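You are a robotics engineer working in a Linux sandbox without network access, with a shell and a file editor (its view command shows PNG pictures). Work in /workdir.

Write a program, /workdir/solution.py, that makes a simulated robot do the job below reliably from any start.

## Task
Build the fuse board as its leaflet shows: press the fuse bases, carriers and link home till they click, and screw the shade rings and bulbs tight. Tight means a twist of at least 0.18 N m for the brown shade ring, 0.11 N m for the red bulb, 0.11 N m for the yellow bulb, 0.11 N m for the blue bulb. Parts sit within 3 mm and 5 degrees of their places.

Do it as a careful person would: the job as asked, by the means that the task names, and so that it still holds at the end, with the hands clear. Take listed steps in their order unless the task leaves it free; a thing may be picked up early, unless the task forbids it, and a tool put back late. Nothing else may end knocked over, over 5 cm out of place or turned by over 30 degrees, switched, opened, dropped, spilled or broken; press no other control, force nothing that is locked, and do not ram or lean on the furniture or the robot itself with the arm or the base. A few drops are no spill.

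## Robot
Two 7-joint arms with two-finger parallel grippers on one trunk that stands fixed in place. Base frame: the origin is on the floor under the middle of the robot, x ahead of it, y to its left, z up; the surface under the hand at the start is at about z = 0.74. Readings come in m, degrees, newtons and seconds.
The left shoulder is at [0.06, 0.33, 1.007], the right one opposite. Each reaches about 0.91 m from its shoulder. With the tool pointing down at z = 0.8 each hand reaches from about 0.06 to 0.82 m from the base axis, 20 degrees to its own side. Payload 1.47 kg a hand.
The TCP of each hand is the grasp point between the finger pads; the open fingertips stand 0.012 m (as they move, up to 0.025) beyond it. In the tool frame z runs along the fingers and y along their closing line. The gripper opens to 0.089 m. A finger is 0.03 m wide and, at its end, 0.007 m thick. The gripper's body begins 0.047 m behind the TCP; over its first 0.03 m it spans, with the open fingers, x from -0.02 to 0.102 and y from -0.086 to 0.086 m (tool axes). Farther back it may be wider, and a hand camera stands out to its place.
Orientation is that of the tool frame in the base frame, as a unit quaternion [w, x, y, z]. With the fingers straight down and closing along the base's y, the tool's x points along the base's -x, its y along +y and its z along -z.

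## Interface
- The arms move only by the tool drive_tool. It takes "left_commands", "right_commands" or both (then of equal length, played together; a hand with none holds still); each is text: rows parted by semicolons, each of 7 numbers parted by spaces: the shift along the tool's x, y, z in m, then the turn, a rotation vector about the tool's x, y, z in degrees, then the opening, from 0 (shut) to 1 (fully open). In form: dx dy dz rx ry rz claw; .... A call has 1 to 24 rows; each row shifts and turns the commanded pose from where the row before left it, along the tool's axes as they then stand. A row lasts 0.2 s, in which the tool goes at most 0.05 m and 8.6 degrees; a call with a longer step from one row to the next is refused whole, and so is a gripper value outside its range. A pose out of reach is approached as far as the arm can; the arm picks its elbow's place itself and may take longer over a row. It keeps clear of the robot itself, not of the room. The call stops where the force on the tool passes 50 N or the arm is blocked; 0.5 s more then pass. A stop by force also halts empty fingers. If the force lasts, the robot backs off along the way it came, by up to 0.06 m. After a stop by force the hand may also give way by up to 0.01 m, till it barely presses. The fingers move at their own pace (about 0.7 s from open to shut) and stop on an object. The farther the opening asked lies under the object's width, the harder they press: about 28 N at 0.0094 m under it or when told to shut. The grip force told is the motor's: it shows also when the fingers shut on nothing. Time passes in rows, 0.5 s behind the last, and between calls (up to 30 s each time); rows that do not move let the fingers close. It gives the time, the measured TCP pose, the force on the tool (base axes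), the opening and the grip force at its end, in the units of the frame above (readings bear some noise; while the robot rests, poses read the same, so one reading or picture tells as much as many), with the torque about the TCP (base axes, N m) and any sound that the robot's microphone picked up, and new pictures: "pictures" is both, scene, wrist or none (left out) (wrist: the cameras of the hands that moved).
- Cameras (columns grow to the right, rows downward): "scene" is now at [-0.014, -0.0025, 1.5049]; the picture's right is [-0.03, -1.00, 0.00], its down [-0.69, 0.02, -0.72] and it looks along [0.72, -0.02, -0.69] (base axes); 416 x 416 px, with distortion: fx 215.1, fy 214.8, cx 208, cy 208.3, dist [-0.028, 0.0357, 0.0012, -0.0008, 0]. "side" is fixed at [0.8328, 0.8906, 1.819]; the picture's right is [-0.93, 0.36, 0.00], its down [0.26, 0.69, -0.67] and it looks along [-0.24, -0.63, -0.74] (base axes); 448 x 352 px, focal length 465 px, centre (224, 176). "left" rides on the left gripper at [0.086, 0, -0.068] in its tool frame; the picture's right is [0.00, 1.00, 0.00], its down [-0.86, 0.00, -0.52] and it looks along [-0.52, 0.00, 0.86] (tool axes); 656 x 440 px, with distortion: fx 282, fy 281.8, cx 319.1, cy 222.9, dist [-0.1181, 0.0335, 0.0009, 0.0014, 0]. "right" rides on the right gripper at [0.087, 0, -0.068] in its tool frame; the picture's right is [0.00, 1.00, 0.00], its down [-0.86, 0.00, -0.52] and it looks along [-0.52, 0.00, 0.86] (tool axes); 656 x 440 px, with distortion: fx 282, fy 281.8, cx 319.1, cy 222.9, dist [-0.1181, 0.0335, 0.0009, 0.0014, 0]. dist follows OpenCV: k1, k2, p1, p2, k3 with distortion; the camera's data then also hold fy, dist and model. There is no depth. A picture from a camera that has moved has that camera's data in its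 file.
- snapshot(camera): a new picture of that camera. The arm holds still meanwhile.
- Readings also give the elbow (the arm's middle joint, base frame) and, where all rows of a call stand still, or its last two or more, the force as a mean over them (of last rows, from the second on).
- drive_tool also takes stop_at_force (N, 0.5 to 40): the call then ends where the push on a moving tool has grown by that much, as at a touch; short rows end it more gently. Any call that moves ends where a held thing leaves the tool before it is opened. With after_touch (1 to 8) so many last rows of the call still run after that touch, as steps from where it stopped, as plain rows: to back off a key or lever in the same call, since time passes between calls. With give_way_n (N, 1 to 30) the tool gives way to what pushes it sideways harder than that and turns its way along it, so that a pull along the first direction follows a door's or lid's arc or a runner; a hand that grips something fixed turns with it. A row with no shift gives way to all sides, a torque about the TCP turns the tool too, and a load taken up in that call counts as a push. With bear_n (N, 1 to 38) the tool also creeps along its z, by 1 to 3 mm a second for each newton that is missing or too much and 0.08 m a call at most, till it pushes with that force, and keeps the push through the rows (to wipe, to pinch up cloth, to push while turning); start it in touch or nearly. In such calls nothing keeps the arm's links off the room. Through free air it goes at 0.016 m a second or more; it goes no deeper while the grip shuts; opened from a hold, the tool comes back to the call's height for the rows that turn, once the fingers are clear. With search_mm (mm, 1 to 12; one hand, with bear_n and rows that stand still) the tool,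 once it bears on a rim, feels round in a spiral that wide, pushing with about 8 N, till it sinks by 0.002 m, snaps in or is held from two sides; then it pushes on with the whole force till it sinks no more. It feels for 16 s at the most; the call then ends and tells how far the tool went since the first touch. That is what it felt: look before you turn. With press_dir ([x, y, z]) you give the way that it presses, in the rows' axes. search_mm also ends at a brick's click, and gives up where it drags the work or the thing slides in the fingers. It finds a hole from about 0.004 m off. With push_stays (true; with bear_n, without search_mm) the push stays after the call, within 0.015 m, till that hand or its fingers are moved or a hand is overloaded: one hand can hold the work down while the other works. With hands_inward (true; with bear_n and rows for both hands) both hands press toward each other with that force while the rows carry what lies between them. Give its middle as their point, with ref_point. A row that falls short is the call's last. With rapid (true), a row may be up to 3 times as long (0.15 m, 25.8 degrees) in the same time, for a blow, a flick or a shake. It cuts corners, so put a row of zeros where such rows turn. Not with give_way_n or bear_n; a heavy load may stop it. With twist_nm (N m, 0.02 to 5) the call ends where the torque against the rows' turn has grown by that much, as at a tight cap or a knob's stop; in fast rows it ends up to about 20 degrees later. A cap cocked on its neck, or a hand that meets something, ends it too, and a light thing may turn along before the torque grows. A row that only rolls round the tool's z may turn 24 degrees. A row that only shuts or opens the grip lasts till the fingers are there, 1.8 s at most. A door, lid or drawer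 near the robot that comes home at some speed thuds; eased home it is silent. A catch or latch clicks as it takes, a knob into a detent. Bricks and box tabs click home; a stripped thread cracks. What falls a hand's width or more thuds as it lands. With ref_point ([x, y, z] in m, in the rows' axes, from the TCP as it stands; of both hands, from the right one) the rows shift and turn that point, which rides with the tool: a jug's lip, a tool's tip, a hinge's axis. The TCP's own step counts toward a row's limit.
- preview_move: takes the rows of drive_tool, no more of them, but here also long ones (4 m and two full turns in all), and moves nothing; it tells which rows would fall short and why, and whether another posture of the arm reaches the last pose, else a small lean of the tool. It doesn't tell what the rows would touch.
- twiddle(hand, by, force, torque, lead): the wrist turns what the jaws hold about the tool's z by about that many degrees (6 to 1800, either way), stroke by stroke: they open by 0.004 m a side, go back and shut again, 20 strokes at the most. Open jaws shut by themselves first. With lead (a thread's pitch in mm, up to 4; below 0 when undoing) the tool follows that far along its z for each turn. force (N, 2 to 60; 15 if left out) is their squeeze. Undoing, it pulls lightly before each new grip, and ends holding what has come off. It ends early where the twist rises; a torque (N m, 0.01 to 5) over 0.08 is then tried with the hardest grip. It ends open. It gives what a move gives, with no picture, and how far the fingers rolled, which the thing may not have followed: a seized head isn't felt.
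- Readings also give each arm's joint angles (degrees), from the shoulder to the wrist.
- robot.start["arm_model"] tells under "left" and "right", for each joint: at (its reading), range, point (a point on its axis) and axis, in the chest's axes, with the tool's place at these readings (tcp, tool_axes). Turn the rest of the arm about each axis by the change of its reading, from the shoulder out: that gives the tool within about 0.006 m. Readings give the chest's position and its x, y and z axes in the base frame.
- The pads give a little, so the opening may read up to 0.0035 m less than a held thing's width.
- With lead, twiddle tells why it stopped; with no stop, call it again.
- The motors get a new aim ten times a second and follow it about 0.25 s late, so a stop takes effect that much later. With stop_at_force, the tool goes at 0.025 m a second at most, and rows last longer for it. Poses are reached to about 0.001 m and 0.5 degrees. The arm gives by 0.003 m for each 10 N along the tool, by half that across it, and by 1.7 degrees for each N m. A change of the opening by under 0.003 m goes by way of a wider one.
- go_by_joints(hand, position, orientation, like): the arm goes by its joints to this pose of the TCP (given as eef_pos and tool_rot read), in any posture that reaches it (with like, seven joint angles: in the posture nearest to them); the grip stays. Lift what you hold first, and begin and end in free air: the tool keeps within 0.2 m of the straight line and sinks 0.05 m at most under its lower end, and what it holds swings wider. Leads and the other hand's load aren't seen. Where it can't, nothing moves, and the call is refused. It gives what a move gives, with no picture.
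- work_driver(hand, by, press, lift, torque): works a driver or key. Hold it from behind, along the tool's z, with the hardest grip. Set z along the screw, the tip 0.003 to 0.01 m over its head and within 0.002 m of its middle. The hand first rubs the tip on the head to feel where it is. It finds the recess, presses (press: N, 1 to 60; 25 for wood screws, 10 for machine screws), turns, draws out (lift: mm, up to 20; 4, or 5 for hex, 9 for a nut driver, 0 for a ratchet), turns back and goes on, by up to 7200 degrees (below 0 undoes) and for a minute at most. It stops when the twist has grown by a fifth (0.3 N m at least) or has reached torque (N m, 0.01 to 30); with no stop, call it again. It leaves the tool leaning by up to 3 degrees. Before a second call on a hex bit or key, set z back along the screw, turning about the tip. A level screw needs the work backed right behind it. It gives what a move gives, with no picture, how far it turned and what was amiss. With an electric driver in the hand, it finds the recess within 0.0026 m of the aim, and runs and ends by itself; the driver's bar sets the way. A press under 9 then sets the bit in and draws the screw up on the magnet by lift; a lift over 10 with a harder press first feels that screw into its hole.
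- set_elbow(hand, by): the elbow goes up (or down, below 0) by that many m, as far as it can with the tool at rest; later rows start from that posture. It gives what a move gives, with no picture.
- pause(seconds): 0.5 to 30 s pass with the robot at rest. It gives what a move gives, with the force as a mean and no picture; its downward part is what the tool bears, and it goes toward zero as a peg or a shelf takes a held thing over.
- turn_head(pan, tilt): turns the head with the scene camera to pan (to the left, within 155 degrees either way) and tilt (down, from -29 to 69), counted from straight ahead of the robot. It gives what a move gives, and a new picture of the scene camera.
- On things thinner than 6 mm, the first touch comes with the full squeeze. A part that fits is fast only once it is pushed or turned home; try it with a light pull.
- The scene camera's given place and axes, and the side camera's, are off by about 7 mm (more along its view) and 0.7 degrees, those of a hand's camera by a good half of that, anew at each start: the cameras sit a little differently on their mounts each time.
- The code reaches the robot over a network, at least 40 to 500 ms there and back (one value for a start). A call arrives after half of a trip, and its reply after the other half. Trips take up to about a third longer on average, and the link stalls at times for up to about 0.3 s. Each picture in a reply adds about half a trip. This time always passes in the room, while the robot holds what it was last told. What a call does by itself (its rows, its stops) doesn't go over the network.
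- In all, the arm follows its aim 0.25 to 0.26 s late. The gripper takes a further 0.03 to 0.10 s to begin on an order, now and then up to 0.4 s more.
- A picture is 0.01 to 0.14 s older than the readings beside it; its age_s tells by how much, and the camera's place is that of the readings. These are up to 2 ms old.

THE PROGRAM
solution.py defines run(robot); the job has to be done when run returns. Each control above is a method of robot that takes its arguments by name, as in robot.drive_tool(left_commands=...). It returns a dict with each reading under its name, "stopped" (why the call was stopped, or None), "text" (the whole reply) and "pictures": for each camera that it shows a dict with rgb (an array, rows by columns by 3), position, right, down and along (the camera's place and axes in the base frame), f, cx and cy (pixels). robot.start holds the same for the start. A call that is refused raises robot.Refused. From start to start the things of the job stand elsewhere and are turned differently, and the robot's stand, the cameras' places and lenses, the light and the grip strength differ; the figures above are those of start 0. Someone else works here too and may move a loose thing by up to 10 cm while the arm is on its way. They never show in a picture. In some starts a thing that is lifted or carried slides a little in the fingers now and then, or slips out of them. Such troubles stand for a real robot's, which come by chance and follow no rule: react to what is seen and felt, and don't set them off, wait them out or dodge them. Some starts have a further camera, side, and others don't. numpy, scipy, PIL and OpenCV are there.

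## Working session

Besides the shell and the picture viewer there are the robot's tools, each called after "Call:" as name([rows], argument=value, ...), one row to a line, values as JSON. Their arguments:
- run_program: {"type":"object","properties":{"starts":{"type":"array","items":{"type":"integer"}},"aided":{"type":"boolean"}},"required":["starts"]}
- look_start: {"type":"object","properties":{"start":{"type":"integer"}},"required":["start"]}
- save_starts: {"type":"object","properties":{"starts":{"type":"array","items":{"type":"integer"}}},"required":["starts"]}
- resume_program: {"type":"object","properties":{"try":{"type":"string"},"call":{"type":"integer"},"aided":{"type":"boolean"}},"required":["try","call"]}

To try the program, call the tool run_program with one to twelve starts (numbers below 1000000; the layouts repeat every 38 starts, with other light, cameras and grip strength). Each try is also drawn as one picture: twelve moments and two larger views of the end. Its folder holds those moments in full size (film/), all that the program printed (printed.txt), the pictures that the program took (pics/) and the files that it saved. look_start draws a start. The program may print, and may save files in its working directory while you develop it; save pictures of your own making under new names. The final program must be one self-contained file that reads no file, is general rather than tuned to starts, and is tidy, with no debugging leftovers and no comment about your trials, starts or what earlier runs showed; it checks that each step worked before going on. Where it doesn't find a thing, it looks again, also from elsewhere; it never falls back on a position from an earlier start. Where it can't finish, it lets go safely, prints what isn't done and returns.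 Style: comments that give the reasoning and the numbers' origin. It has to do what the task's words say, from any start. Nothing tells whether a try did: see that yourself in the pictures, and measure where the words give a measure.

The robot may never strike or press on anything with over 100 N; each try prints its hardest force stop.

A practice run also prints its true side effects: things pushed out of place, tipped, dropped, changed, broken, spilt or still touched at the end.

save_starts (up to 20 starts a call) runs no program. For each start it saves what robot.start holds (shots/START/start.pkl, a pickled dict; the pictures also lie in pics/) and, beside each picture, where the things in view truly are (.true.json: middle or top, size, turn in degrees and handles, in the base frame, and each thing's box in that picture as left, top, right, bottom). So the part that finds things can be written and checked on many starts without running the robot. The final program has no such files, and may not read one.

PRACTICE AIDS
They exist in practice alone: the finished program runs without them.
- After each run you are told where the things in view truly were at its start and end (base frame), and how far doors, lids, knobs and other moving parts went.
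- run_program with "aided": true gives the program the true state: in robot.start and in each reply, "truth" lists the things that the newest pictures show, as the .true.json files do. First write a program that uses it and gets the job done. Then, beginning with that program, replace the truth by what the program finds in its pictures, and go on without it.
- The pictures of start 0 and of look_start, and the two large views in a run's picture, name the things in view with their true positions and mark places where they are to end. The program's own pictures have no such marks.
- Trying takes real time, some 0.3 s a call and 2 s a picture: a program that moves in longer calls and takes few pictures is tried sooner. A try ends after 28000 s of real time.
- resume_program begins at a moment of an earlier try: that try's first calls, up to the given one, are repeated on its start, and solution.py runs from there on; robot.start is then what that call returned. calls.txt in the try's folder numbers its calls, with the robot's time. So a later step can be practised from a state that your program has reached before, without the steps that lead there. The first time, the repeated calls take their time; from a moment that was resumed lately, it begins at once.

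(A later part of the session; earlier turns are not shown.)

View /workdir/tmp/e4.png

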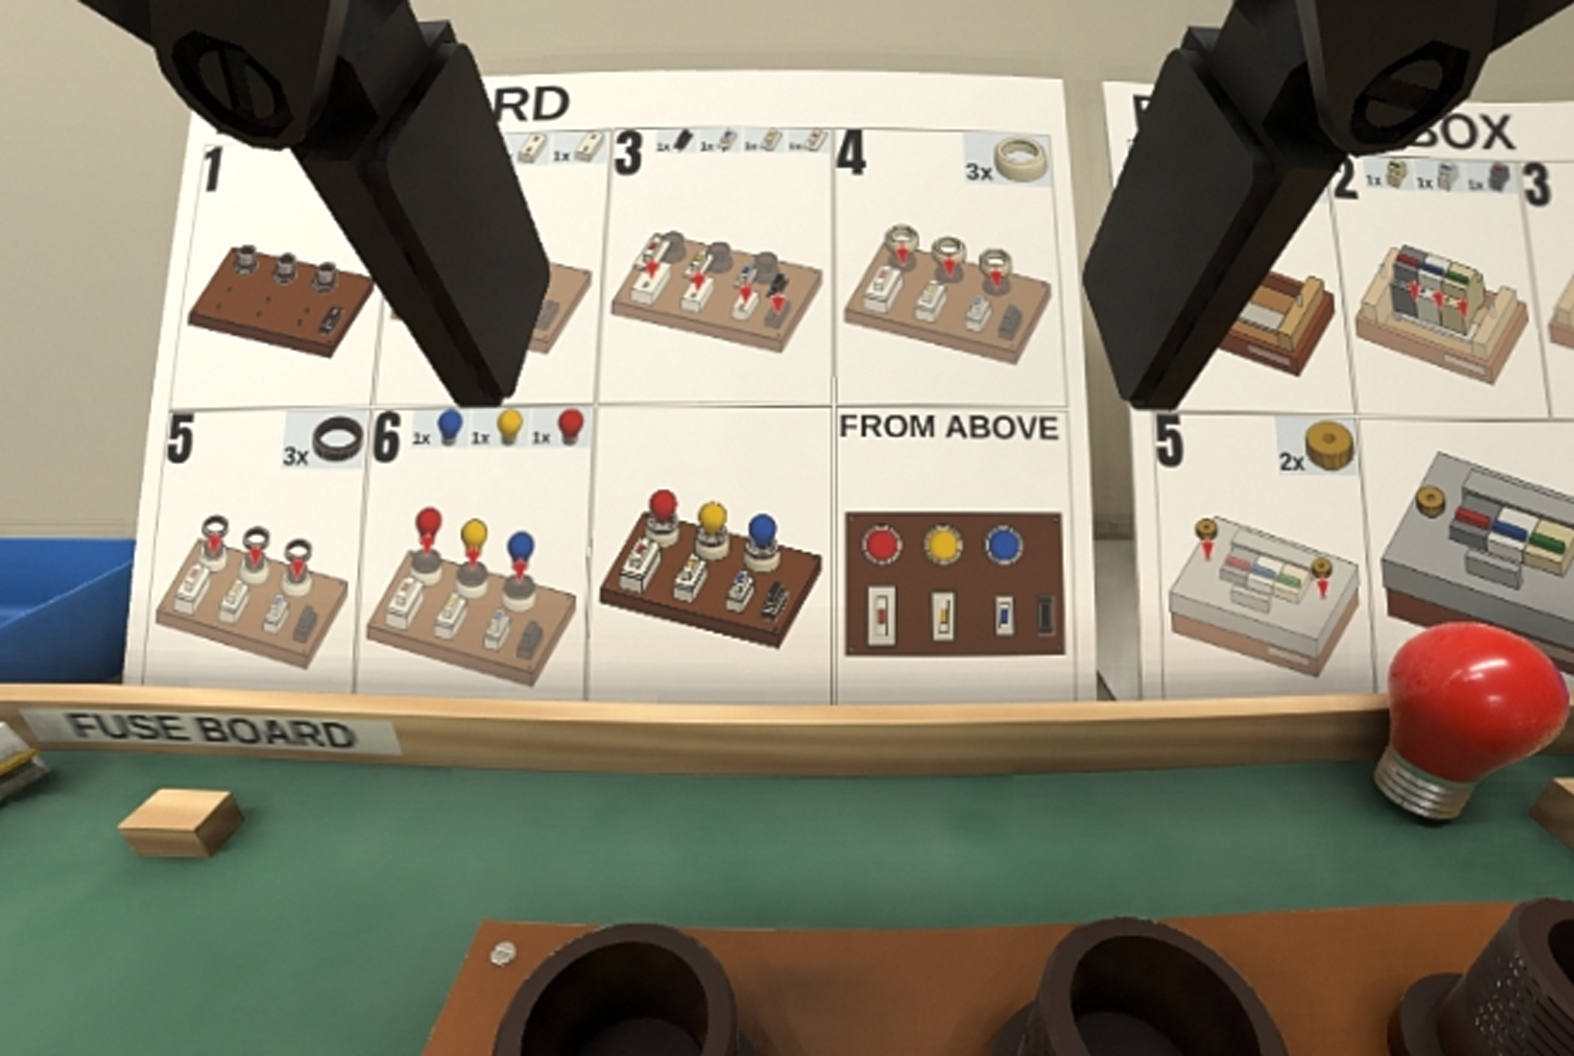

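View /workdir/tmp/e6.png

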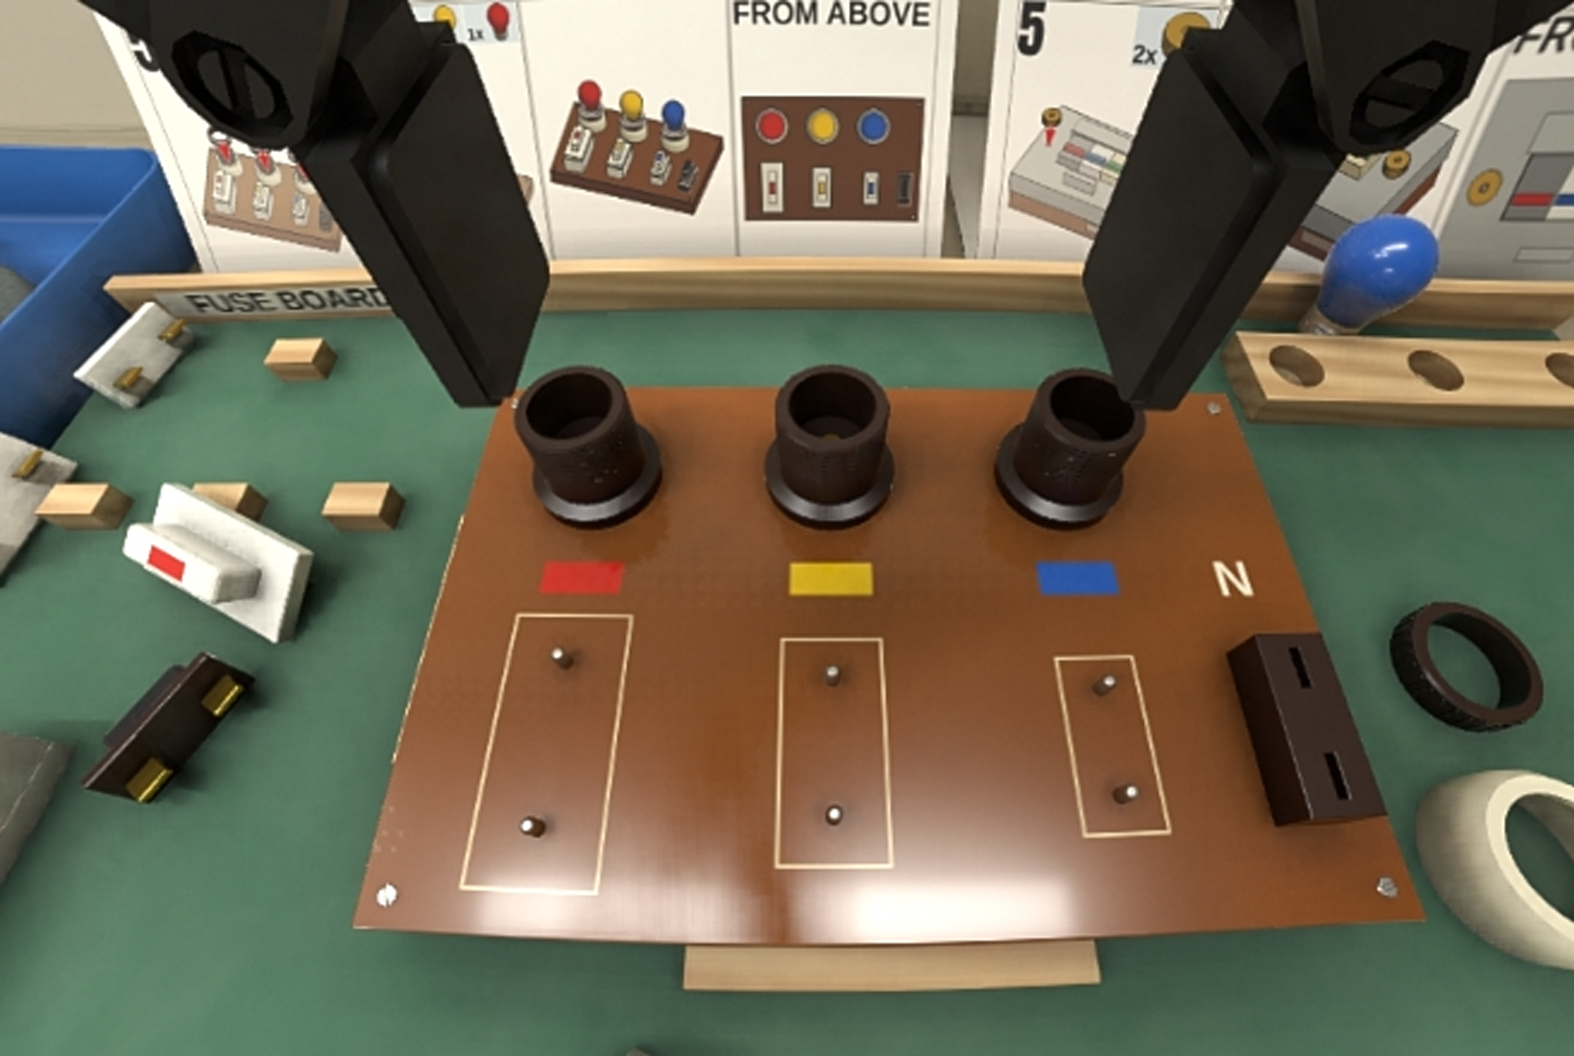

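View /workdir/tmp/e9.png

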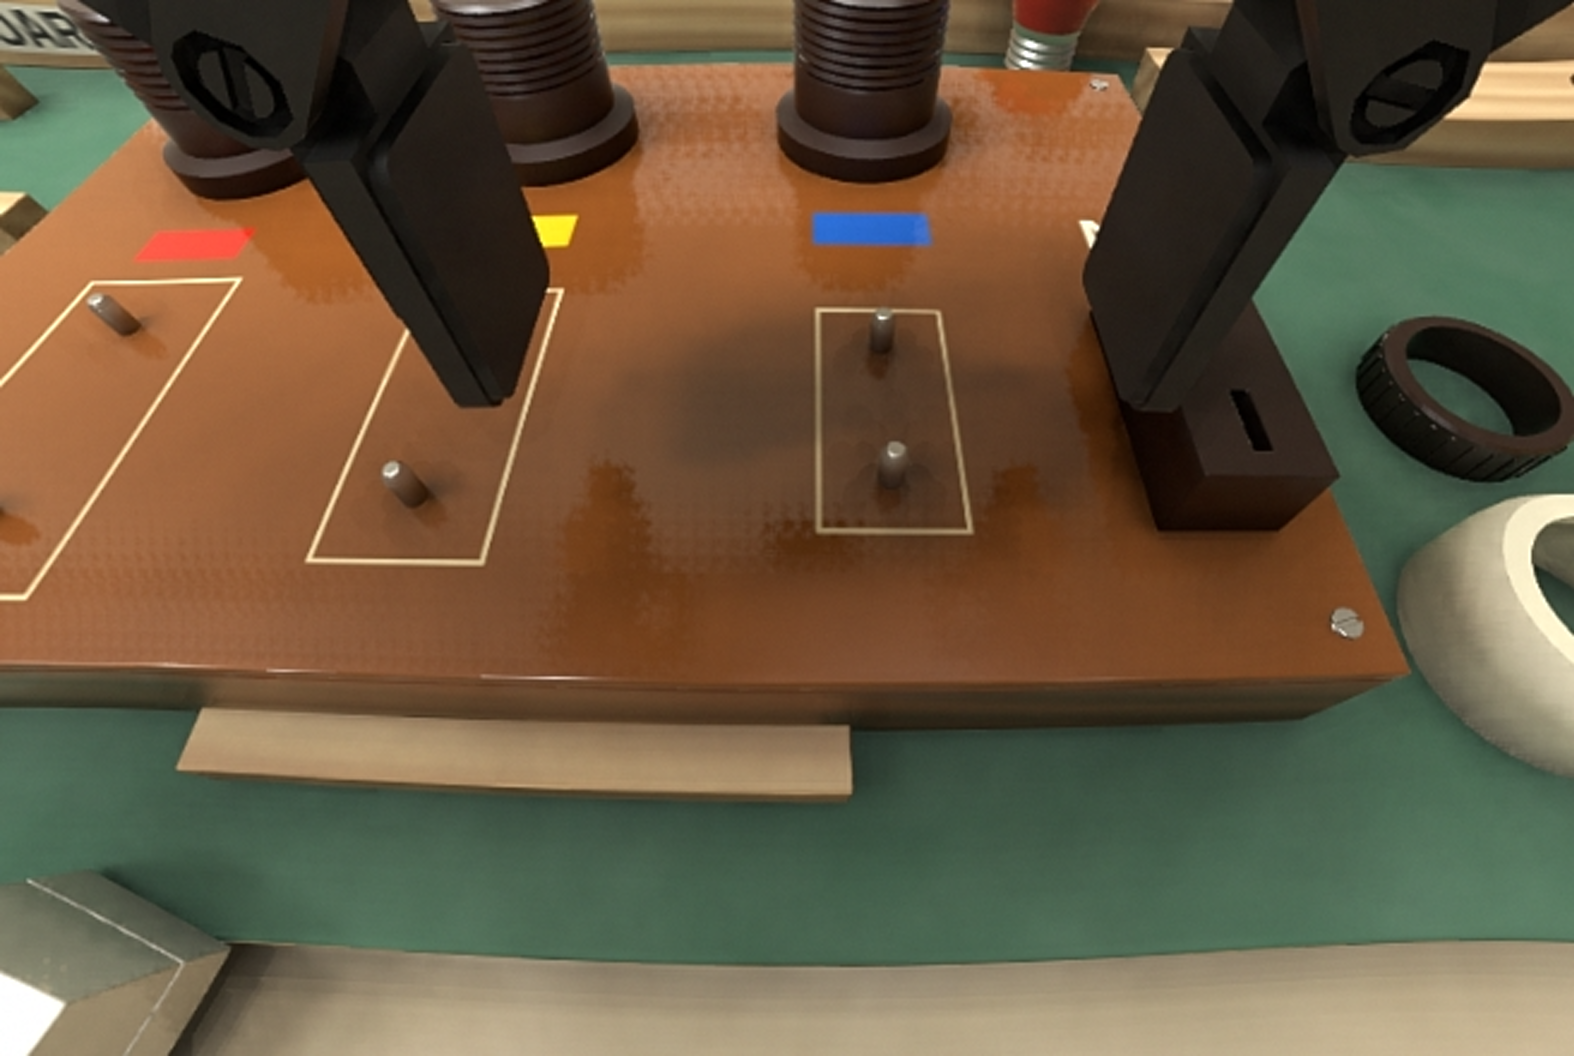

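View /workdir/tmp/e11.png

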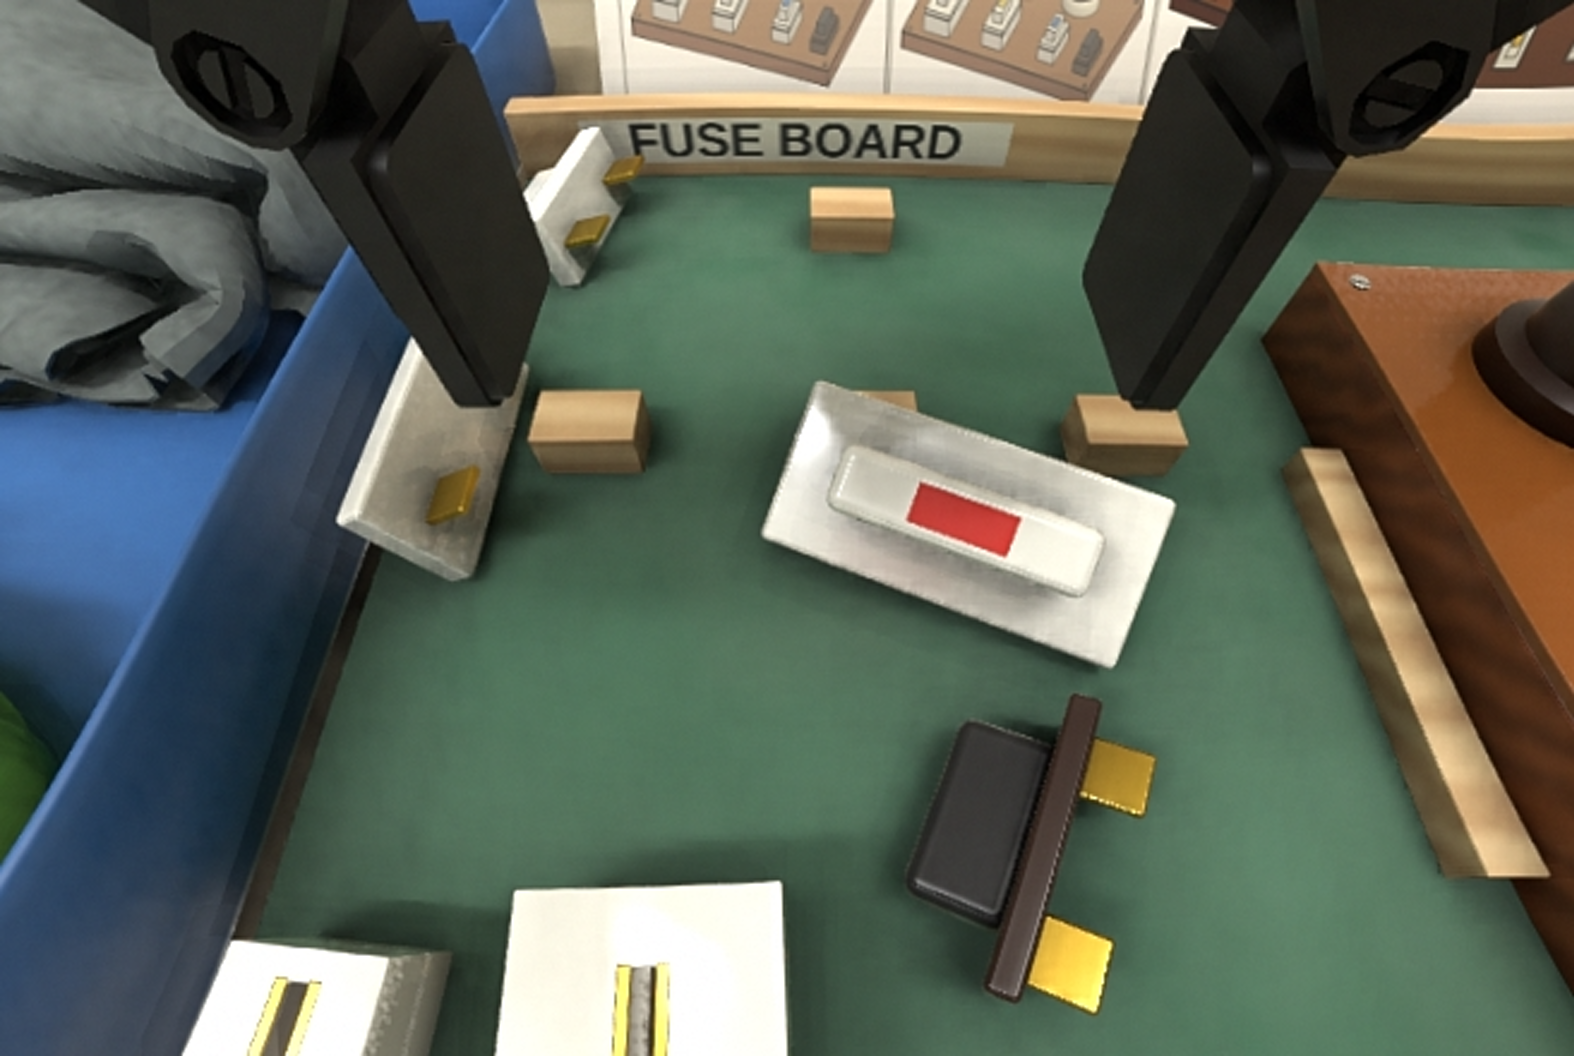

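View /workdir/tmp/e13.png

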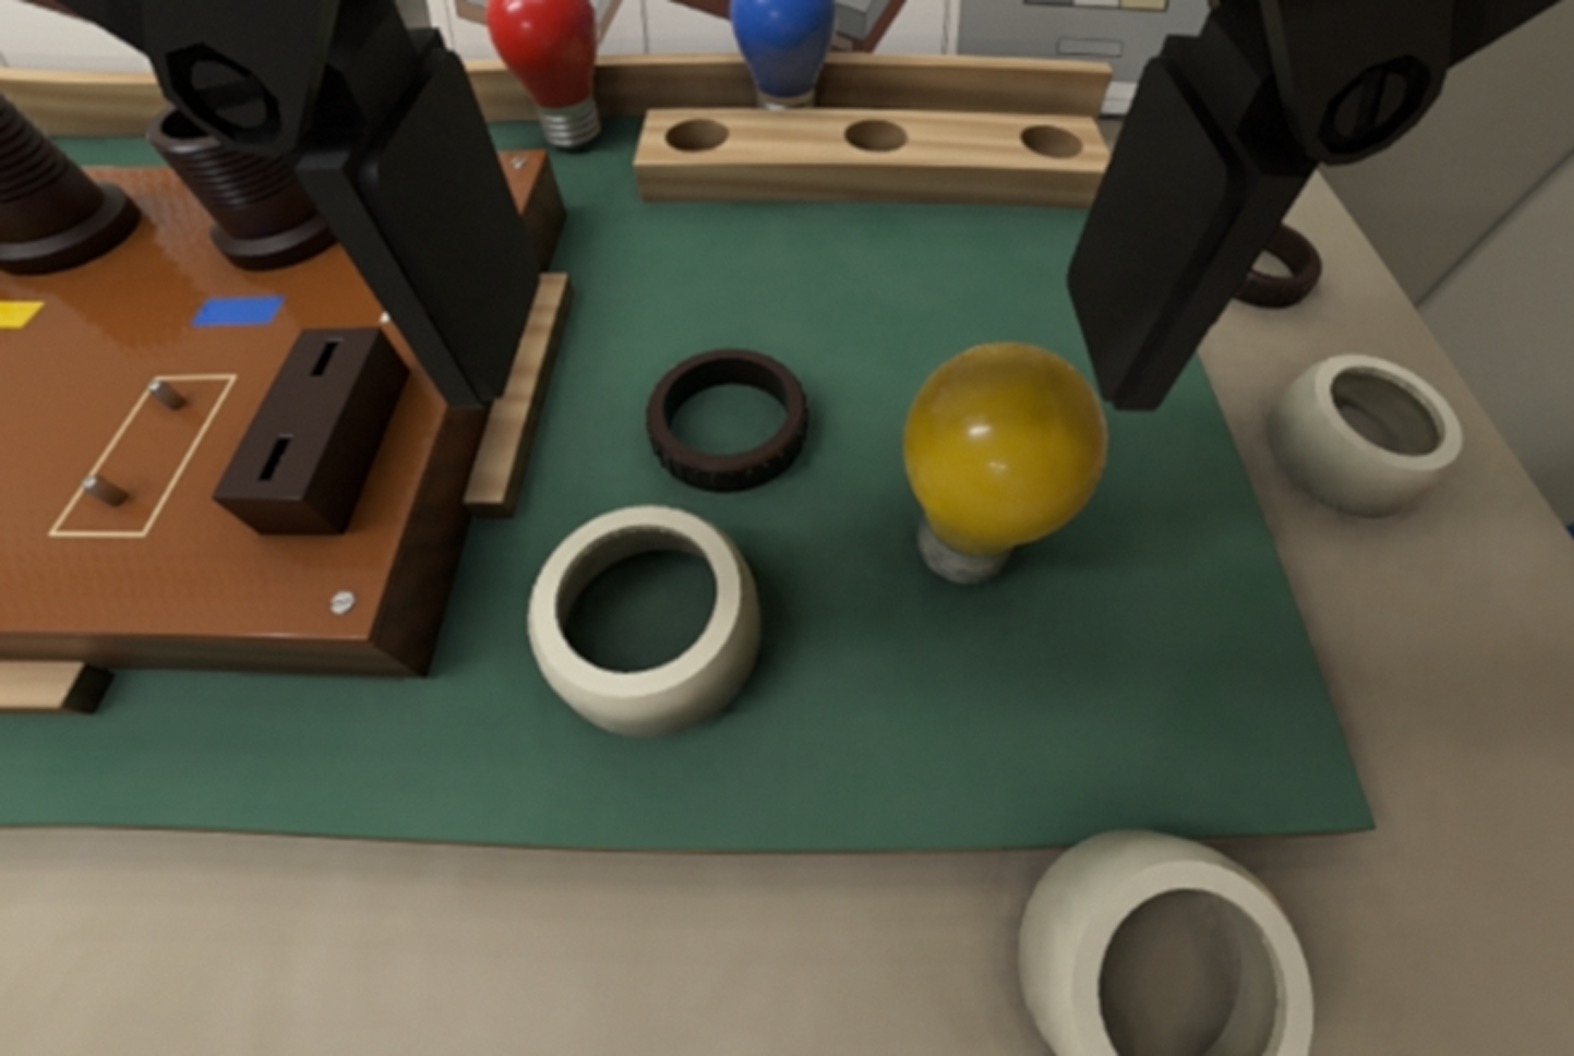

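```bash
cd /workdir; cat > solution.py <<'E'
import numpy as np, pickle, time, os
def run(robot):
    log=[]
    for pan,tilt in [(-45,30),(-90,30),(-130,30),(-90,65),(45,30),(90,30),(0,0),(-60,-10)]:
        log.append(robot.turn_head(pan=pan,tilt=tilt))
    pickle.dump(log,open('log.pkl','wb'))
    print(os.getcwd(),os.cpu_count(),time.time())
    t=time.time(); a=np.random.rand(2000,2000); a@a; print(time.time()-t)
E
```

```text
(no output)
```

Call:
run_program(starts=[0,9,30,33], aided=true)

```text
start 0: the program ran to its end; ended at 17 s after 8 calls; force stops 0; side effects: none; picture: runs/005_start0/film.png
truly, at the start (base frame, m): cream lamp dome middle [0.548, -0.21, 0.764], turned 90.0 degrees; cream lamp dome middle [0.62, -0.446, 0.752], turned 136.0 degrees; cream lamp dome middle [0.466, -0.328, 0.758], turned -65.0 degrees; large fuse base middle [0.542, 0.322, 0.767], turned -87.0 degrees; large fuse carrier middle [0.657, 0.268, 0.768], turned 157.0 degrees; brown shade ring middle [0.407, -0.103, 0.746], turned -6.0 degrees; red bulb middle [0.792, -0.141, 0.789], turned 171.0 degrees; medium fuse base middle [0.464, 0.079, 0.76], turned -111.0 degrees; medium fuse carrier middle [0.681, 0.39, 0.766], turned 91.0 degrees; brown shade ring middle [0.719, -0.447, 0.746], turned -38.0 degrees; yellow bulb middle [0.573, -0.295, 0.789], turned 54.0 degrees; small fuse base middle [0.546, 0.38, 0.763], turned 87.0 degrees; small fuse carrier middle [0.777, 0.377, 0.764], turned -100.0 degrees; brown shade ring middle [0.617, -0.226, 0.758], turned -89.0 degrees; blue bulb middle [0.798, -0.241, 0.789], turned 164.0 degrees; black neutral link middle [0.593, 0.261, 0.763], turned 65.0 degrees
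truly, at the end (base frame, m): cream lamp dome middle [0.548, -0.21, 0.764], turned 90.0 degrees; cream lamp dome middle [0.62, -0.446, 0.752], turned 136.0 degrees; cream lamp dome middle [0.466, -0.328, 0.758], turned -65.0 degrees; large fuse base middle [0.542, 0.322, 0.767], turned -87.0 degrees; large fuse carrier middle [0.657, 0.268, 0.768], turned 157.0 degrees; brown shade ring middle [0.407, -0.103, 0.746], turned -6.0 degrees; red bulb middle [0.792, -0.141, 0.789], turned 171.0 degrees; medium fuse base middle [0.464, 0.079, 0.76], turned -111.0 degrees; medium fuse carrier middle [0.681, 0.39, 0.766], turned 91.0 degrees; brown shade ring middle [0.719, -0.447, 0.746], turned -38.0 degrees; yellow bulb middle [0.573, -0.295, 0.789], turned 54.0 degrees; small fuse base middle [0.546, 0.38, 0.763], turned 87.0 degrees; small fuse carrier middle [0.777, 0.377, 0.764], turned -100.0 degrees; brown shade ring middle [0.617, -0.226, 0.758], turned -89.0 degrees; blue bulb middle [0.798, -0.241, 0.789], turned 164.0 degrees; black neutral link middle [0.593, 0.261, 0.763], turned 65.0 degrees
/workdir/runs/005_start0 2 1797926238.8223963
0.5239706039428711

start 9: the program ran to its end; ended at 15 s after 8 calls; force stops 0; side effects: none; picture: runs/005_start9/film.png
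truly, at the start (base frame, m): cream lamp dome middle [0.433, -0.275, 0.761], turned 60.0 degrees; cream lamp dome middle [0.726, -0.492, 0.752], turned 104.0 degrees; cream lamp dome middle [0.479, -0.454, 0.761], turned 137.0 degrees; large fuse base middle [0.504, 0.267, 0.767], turned 6.0 degrees; large fuse carrier middle [0.423, 0.06, 0.759], turned 152.0 degrees; brown shade ring middle [0.583, -0.521, 0.746], turned 94.0 degrees; red bulb middle [0.736, -0.131, 0.789], turned -42.0 degrees; medium fuse base middle [0.416, -0.048, 0.76], turned 107.0 degrees; medium fuse carrier middle [0.671, 0.287, 0.766], turned -98.0 degrees; brown shade ring middle [0.638, -0.333, 0.758], turned 90.0 degrees; yellow bulb middle [0.713, -0.406, 0.792], turned 90.0 degrees; small fuse base middle [0.424, 0.176, 0.758], turned 146.0 degrees; small fuse carrier middle [0.738, 0.021, 0.766], turned 34.0 degrees; brown shade ring middle [0.651, -0.501, 0.746], turned -1.0 degrees; blue bulb middle [0.552, -0.298, 0.789], turned 155.0 degrees; black neutral link middle [0.723, 0.168, 0.763], turned 0.0 degrees
truly, at the end (base frame, m): cream lamp dome middle [0.433, -0.275, 0.761], turned 60.0 degrees; cream lamp dome middle [0.726, -0.492, 0.752], turned 104.0 degrees; cream lamp dome middle [0.479, -0.454, 0.761], turned 137.0 degrees; large fuse base middle [0.504, 0.267, 0.767], turned 6.0 degrees; large fuse carrier middle [0.423, 0.06, 0.759], turned 152.0 degrees; brown shade ring middle [0.583, -0.521, 0.746], turned 94.0 degrees; red bulb middle [0.736, -0.131, 0.789], turned -42.0 degrees; medium fuse base middle [0.416, -0.048, 0.76], turned 107.0 degrees; medium fuse carrier middle [0.671, 0.287, 0.766], turned -98.0 degrees; brown shade ring middle [0.638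, -0.333, 0.758], turned 90.0 degrees; yellow bulb middle [0.713, -0.406, 0.792], turned 90.0 degrees; small fuse base middle [0.424, 0.176, 0.758], turned 146.0 degrees; small fuse carrier middle [0.738, 0.021, 0.766], turned 34.0 degrees; brown shade ring middle [0.651, -0.501, 0.746], turned -1.0 degrees; blue bulb middle [0.552, -0.298, 0.789], turned 155.0 degrees; black neutral link middle [0.723, 0.168, 0.763], turned 0.0 degrees
/workdir/runs/005_start9 2 1797926236.1575541
0.35531115531921387

start 30: the program ran to its end; ended at 16 s after 8 calls; force stops 0; side effects: none; picture: runs/005_start30/film.png
truly, at the start (base frame, m): cream lamp dome middle [0.522, 0.008, 0.759], turned -38.0 degrees; cream lamp dome middle [0.756, -0.379, 0.752], turned 171.0 degrees; cream lamp dome middle [0.61, -0.406, 0.752], turned 145.0 degrees; large fuse base middle [0.62, 0.301, 0.767], turned 70.0 degrees; large fuse carrier middle [0.738, 0.27, 0.773], turned -90.0 degrees; brown shade ring middle [0.453, -0.119, 0.746], turned 63.0 degrees; red bulb middle [0.587, -0.226, 0.789], turned 172.0 degrees; medium fuse base middle [0.843, 0.266, 0.765], turned 176.0 degrees; medium fuse carrier middle [0.63, 0.4, 0.771], turned 118.0 degrees; brown shade ring middle [0.732, -0.273, 0.758], turned -25.0 degrees; yellow bulb middle [0.835, -0.36, 0.777], turned -105.0 degrees; small fuse base middle [0.509, 0.354, 0.751], turned -43.0 degrees; small fuse carrier middle [0.785, 0.351, 0.764], turned -10.0 degrees; brown shade ring middle [0.734, -0.155, 0.758], turned 136.0 degrees; blue bulb middle [0.651, -0.2, 0.789], turned 103.0 degrees; black neutral link middle [0.776, 0.403, 0.763], turned 63.0 degrees
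truly, at the end (base frame, m): cream lamp dome middle [0.522, 0.008, 0.759], turned -38.0 degrees; cream lamp dome middle [0.756, -0.379, 0.752], turned 171.0 degrees; cream lamp dome middle [0.61, -0.406, 0.752], turned 145.0 degrees; large fuse base middle [0.62, 0.301, 0.767], turned 70.0 degrees; large fuse carrier middle [0.738, 0.27, 0.773], turned -90.0 degrees; brown shade ring middle [0.453, -0.119, 0.746], turned 63.0 degrees; red bulb middle [0.587, -0.226, 0.789], turned 172.0 degrees; medium fuse base middle [0.843, 0.266, 0.765], turned 176.0 degrees; medium fuse carrier middle [0.63, 0.4, 0.771], turned 118.0 degrees; brown shade ring middle [0.732, -0.273, 0.758], turned -25.0 degrees; yellow bulb middle [0.835, -0.36, 0.777], turned -105.0 degrees; small fuse base middle [0.509, 0.354, 0.751], turned -43.0 degrees; small fuse carrier middle [0.785, 0.351, 0.764], turned -10.0 degrees; brown shade ring middle [0.734, -0.155, 0.758], turned 136.0 degrees; blue bulb middle [0.651, -0.2, 0.789], turned 103.0 degrees; black neutral link middle [0.776, 0.403, 0.763], turned 63.0 degrees
/workdir/runs/005_start30 2 1797926237.3587317
0.40264081954956055

start 33: the program ran to its end; ended at 17 s after 8 calls; force stops 0; side effects: none; picture: runs/005_start33/film.png
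truly, at the start (base frame, m): cream lamp dome middle [0.576, -0.119, 0.764], turned 150.0 degrees; cream lamp dome middle [0.61, -0.265, 0.764], turned -33.0 degrees; cream lamp dome middle [0.504, -0.244, 0.764], turned 36.0 degrees; large fuse base middle [0.762, 0.303, 0.767], turned -82.0 degrees; large fuse carrier middle [0.454, 0.214, 0.759], turned -82.0 degrees; brown shade ring middle [0.703, -0.357, 0.746], turned 2.0 degrees; red bulb middle [0.695, -0.254, 0.789], turned -35.0 degrees; medium fuse base middle [0.461, 0.29, 0.759], turned -51.0 degrees; medium fuse carrier middle [0.553, 0.353, 0.771], turned -130.0 degrees; brown shade ring middle [0.688, -0.183, 0.758], turned 90.0 degrees; yellow bulb middle [0.665, -0.107, 0.789], turned -135.0 degrees; small fuse base middle [0.563, 0.455, 0.763], turned -90.0 degrees; small fuse carrier middle [0.478, 0.472, 0.759], turned -172.0 degrees; brown shade ring middle [0.45, -0.077, 0.746], turned 81.0 degrees; blue bulb middle [0.455, 0.015, 0.759], turned 83.0 degrees; black neutral link middle [0.788, 0.217, 0.763], turned -125.0 degrees
truly, at the end (base frame, m): cream lamp dome middle [0.576, -0.119, 0.764], turned 150.0 degrees; cream lamp dome middle [0.61, -0.265, 0.764], turned -33.0 degrees; cream lamp dome middle [0.504, -0.244, 0.764], turned 36.0 degrees; large fuse base middle [0.762, 0.303, 0.767], turned -82.0 degrees; large fuse carrier middle [0.454, 0.214, 0.759], turned -82.0 degrees; brown shade ring middle [0.703, -0.357, 0.746], turned 2.0 degrees; red bulb middle [0.695, -0.254, 0.789], turned -35.0 degrees; medium fuse base middle [0.461, 0.29, 0.759], turned -51.0 degrees; medium fuse carrier middle [0.553, 0.353, 0.771], turned -130.0 degrees; brown shade ring middle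 [0.688, -0.183, 0.758], turned 90.0 degrees; yellow bulb middle [0.665, -0.107, 0.789], turned -135.0 degrees; small fuse base middle [0.563, 0.455, 0.763], turned -90.0 degrees; small fuse carrier middle [0.478, 0.472, 0.759], turned -172.0 degrees; brown shade ring middle [0.45, -0.077, 0.746], turned 81.0 degrees; blue bulb middle [0.455, 0.015, 0.759], turned 83.0 degrees; black neutral link middle [0.788, 0.217, 0.763], turned -125.0 degrees
/workdir/runs/005_start33 2 1797926237.730036
0.4246189594268799
```

```bash
cd /workdir; cat > tmp/v.py <<'E'
import pickle,numpy as np,cv2,sys
L=pickle.load(open('/workdir/runs/005_start0/log.pkl','rb'))
ims=[s['pictures']['scene']['rgb'][...,::-1] for s in L]
cv2.imwrite('/workdir/tmp/a.png',np.vstack([np.hstack(ims[:4]),np.hstack(ims[4:])]))
for s in L: print(s['pictures']['scene']['position'],s['head pan, tilt'])
E
python3 tmp/v.py
```

```text
[-0.0329 -0.0688  1.5276] [-44.9, 30.0]
[-0.1021 -0.0975  1.5276] [-90.1, 30.0]
[-0.1647 -0.0746  1.5276] [-130.1, 30.0]
[-0.1021 -0.0642  1.4767] [-90.1, 64.9]
[-0.0329  0.0689  1.5274] [44.9, 30.1]
[-0.1019  0.0975  1.5274] [90.0, 30.1]
[-0.0038 -0.      1.58  ] [0.0, 0.0]
[-0.0558 -0.08    1.5965] [-60.0, -9.9]
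```

View /workdir/tmp/a.png

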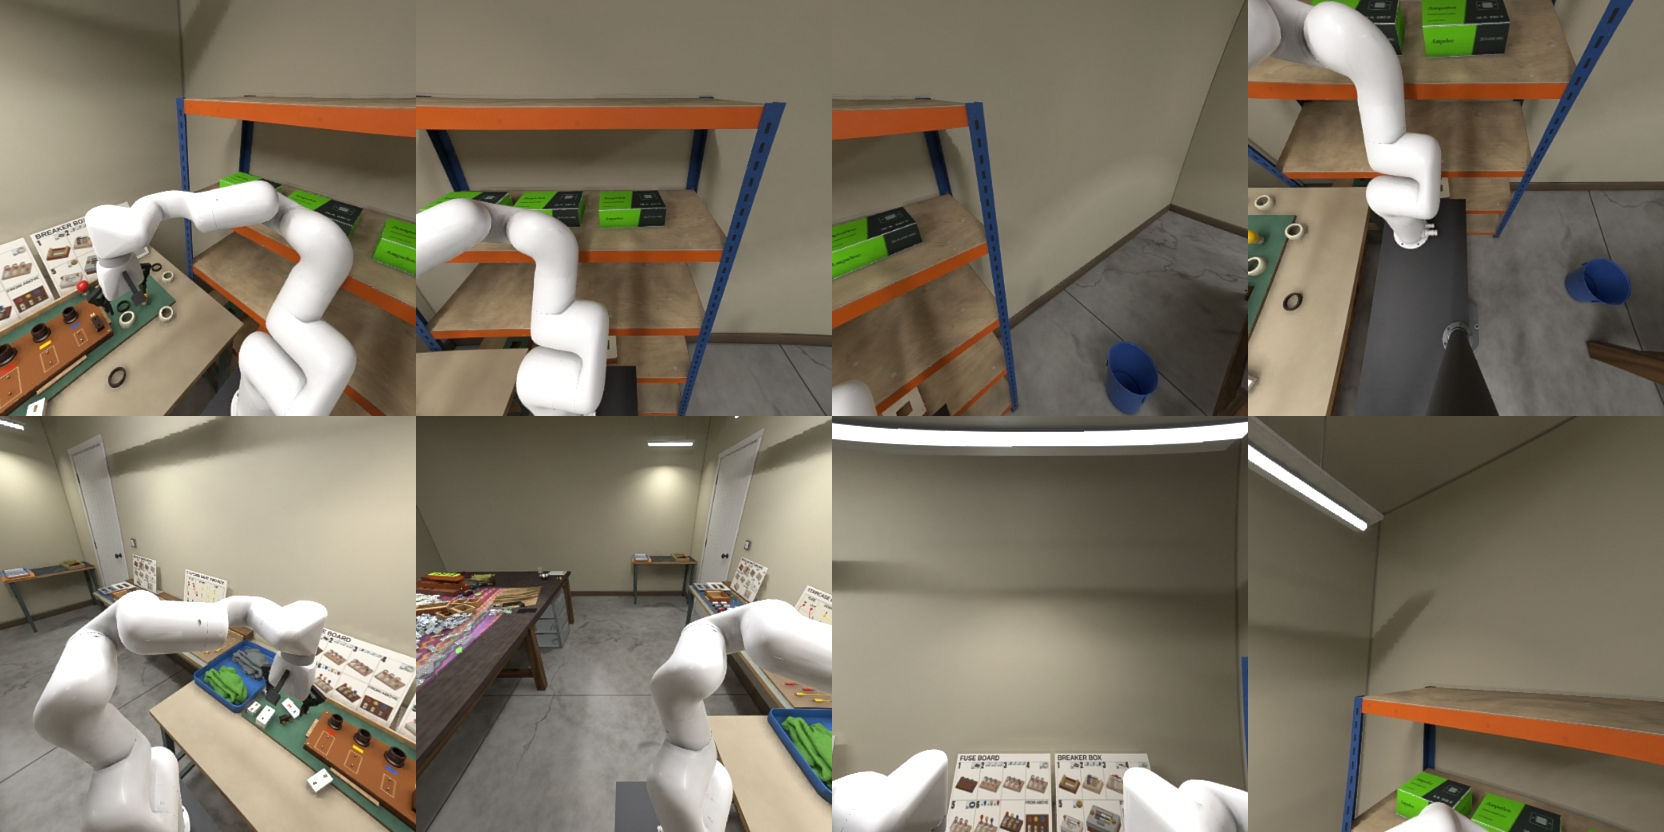

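```bash
cd /workdir; mkdir -p dev; cat > dev/x0.py <<'E'
import numpy as np, pickle, time, os, cv2
from scipy.spatial.transform import Rotation as Rot
def rot(v): return cv2.Rodrigues(np.asarray(v,float))[0]
def rotvec(R): return Rot.from_matrix(R).as_rotvec()
def quat(R):
    q=Rot.from_matrix(R).as_quat(); return [float(q[3]),float(q[0]),float(q[1]),float(q[2])]
def unquat(q): return Rot.from_quat([q[1],q[2],q[3],q[0]]).as_matrix()
DOWN=np.diag([-1.,1,-1])
def ori(yaw=0,pitch=0,roll=0):
    return Rot.from_euler('z',yaw,degrees=True).as_matrix()@Rot.from_euler('y',-pitch,degrees=True).as_matrix()@Rot.from_euler('x',roll,degrees=True).as_matrix()@DOWN
class Kin:
    def __init__(s,start,h):
        m=start['arm_model'][h]; c=np.array(start['chest position'])
        s.q0=np.radians(m['at']); s.lim=np.radians(m['range']); s.pt=np.array(m['point'])+c; s.ax=np.array(m['axis']); s.ax/=np.linalg.norm(s.ax,axis=1)[:,None]
        s.p0=np.array(m['tcp'])+c; s.R0=Rot.from_matrix(np.array(m['tool_axes']).T).as_matrix(); s.h=h
    def fk(s,q):
        R=np.eye(3); t=np.zeros(3); P=[];A=[]
        for i in range(7):
            P.append(R@s.pt[i]+t); A.append(R@s.ax[i])
            r=rot(s.ax[i]*(q[i]-s.q0[i])); t=t+R@(s.pt[i]-r@s.pt[i]); R=R@r
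        return R@s.p0+t,R@s.R0,np.array(P),np.array(A)
    def ik1(s,p,R,q):
        q=q.copy()
        for it in range(60):
            pp,RR,P,A=s.fk(q)
            e=np.r_[p-pp,0.3*rotvec(R@RR.T)]
            J=np.vstack([np.cross(A,pp-P).T,0.3*A.T])
            J[:,2]=0
            if np.abs(e).max()<2e-5: break
            dq=J.T@np.linalg.solve(J@J.T+1e-4*np.eye(6),e)
            q+=dq*min(1,0.5/np.abs(dq).max())
        q=(q+np.pi)%(2*np.pi)-np.pi
        return q,np.abs(e).max()
    def ik(s,p,R,qn):
        best=None
        for q3 in [0,15,-15,30,-30]:
            a=np.arctan2(p[1]-s.pt[0][1],p[0]-s.pt[0][0])*s.ax[0][2]
            q,e=s.ik1(np.array(p),R,np.r_[a,np.radians([15,q3,100,0,60]),qn[6]])
            if e<1e-4 and np.all(q>s.lim[:,0]+0.05) and np.all(q<s.lim[:,1]-0.05):
                c=abs(q3)/15+abs(q[6]-qn[6])*0.3
                if best is None or c<best[0]: best=(c,q)
        return None if best is None else best[1]
class Rob:
    def __init__(s,robot):
        s.r=robot; s.last=robot.start; s.kin={h:Kin(robot.start,h) for h in('left','right')}; s.log=[]; s.open={'left':1.,'right':1.}
    def note(s,r,tag=''):
        s.last=r
        ex=[l for l in r['text'].split('\n') if not l.startswith(('left_','right_','chest','head','time_s','stops so'))]
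        if ex or r['stopped']: print('   >>',tag,ex)
        return r
    def pose(s,h): return np.array(s.last[h+'_eef_pos']),unquat(s.last[h+'_tool_rot'])
    def q(s,h): return np.radians(s.last[h+'_joint angles'])
    def st(s,h,tag=''):
        r=s.last; print(tag,'t',r['time_s'],r[h+'_eef_pos'],r[h+'_tool_rot'],'F',r[h+'_wrist_force'],'T',r[h+'_torque'],'gap',r[h+'_finger_gap'],r[h+'_finger_force'],'q',r[h+'_joint angles'])
    def go(s,h,p,R):
        q=s.kin[h].ik(p,R,s.q(h))
        if q is None: print('no ik',p); return False
        try: s.note(s.r.go_by_joints(hand=h,position=[float(x) for x in p],orientation=quat(R),like=[float(x) for x in np.degrees(q)]))
        except s.r.Refused as e: print('refused',p,e); return False
        s.want=np.degrees(q).round(1)
        return True
    def line(s,h,p=None,R=None,op=None,step=0.04,**kw):
        p0,R0=s.pose(h); p=p0 if p is None else np.array(p); R=R0 if R is None else R
        if op is not None: s.open[h]=op
        v=rotvec(R0.T@R); n=max(1,int(np.ceil(max(np.linalg.norm(p-p0)/step,np.degrees(np.linalg.norm(v))/8))))
        rows=[]
        for i in range(n):
            d=(R0@rot(v*i/n)).T@(p-p0)/n
            rows.append(' '.join(f'{x:.5f}' for x in [*d,*np.degrees(v/n),s.open[h]]))
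        for i in range(0,n,24):
            r=s.note(s.r.drive_tool(**{h+'_commands':';'.join(rows[i:i+24])},**kw))
            if r['stopped']: break
        return r
    def rows(s,h,rows,**kw):
        s.open[h]=rows[-1][6]
        return s.note(s.r.drive_tool(**{h+'_commands':';'.join(' '.join(f'{x:.5f}' for x in r) for r in rows)},**kw))
    def grip(s,h,gap): return s.rows(h,[[0]*6+[min(1,max(0,gap/0.089))]])
    def snap(s,h,tag=''):
        r=s.r.snapshot(camera=h); p=dict(r['pictures'][h]); p.update(hand=h,tag=tag,truth=r.get('truth'),read={k:v for k,v in s.last.items() if k not in('pictures','text','truth','arm_model')})
        s.log.append(p); return p
    def look(s,h,tgt,dist,yaw,pitch,roll=0,tag='',up=10):
        R=ori(yaw,pitch,roll); a=np.radians(31-up); d=R@np.array([-np.sin(a),0,np.cos(a)])
        p=np.array(tgt)-dist*d-R@np.array([0.086,0,-0.068])
        if s.go(h,p,R):
            s.note(s.r.pause(seconds=0.5)); s.snap(h,tag); s.st(h,tag)
    def save(s): pickle.dump(s.log,open('log.pkl','wb'))
E
cat dev/x0.py > solution.py; cat >> solution.py <<'E'
def run(robot):
    r=Rob(robot)
    B=np.array([0.64,0.02,0.776])
    r.go('right',[0.36,-0.28,1.05],ori(25))
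    print(r.want); r.st('right')
    for yaw,pitch,roll,d in [(0,0,0,.3),(0,-25,0,.3),(0,20,0,.27),(40,0,0,.27),(90,0,0,.27),(-60,0,0,.27),(-100,0,0,.27),(-170,-20,0,.27),(-50,-20,15,.25),(0,0,-20,.25)]:
        r.look('left',B,d,yaw,pitch,roll,'board')
    for t in [(0.58,0.30,0.76),(0.72,0.33,0.76)]:
        for yaw,pitch in [(-60,0),(-110,-10),(30,-20),(80,0)]:
            r.look('left',t,.25,yaw,pitch,0,'parts')
    r.go('left',[0.36,0.28,1.05],ori(-25))
    for yaw,pitch,roll,d in [(0,0,0,.3),(0,-25,0,.3),(0,20,0,.27),(-40,0,0,.27),(-90,0,0,.27),(60,0,0,.27),(100,0,0,.27),(170,-20,0,.27),(50,-20,-15,.25),(0,0,20,.25)]:
        r.look('right',B,d,yaw,pitch,roll,'board')
    for t in [(0.56,-0.26,0.76),(0.72,-0.25,0.76)]:
        for yaw,pitch in [(60,0),(-20,20),(-30,-20),(-80,0)]:
            r.look('right',t,.25,yaw,pitch,0,'parts')
    r.go('right',[0.45,-0.2,1.0],ori(0)); r.st('right')
    for p,y in [([0.5,-0.3,0.9],-20),([0.6,-0.42,0.9],-50),([0.7,-0.42,0.9],-90),([0.6,0,0.9],-90),([0.6,0,0.9],0)]:
        r.line('right',p,ori(y)); r.st('right','line')
    r.save()
E
```

```text
(no output)
```

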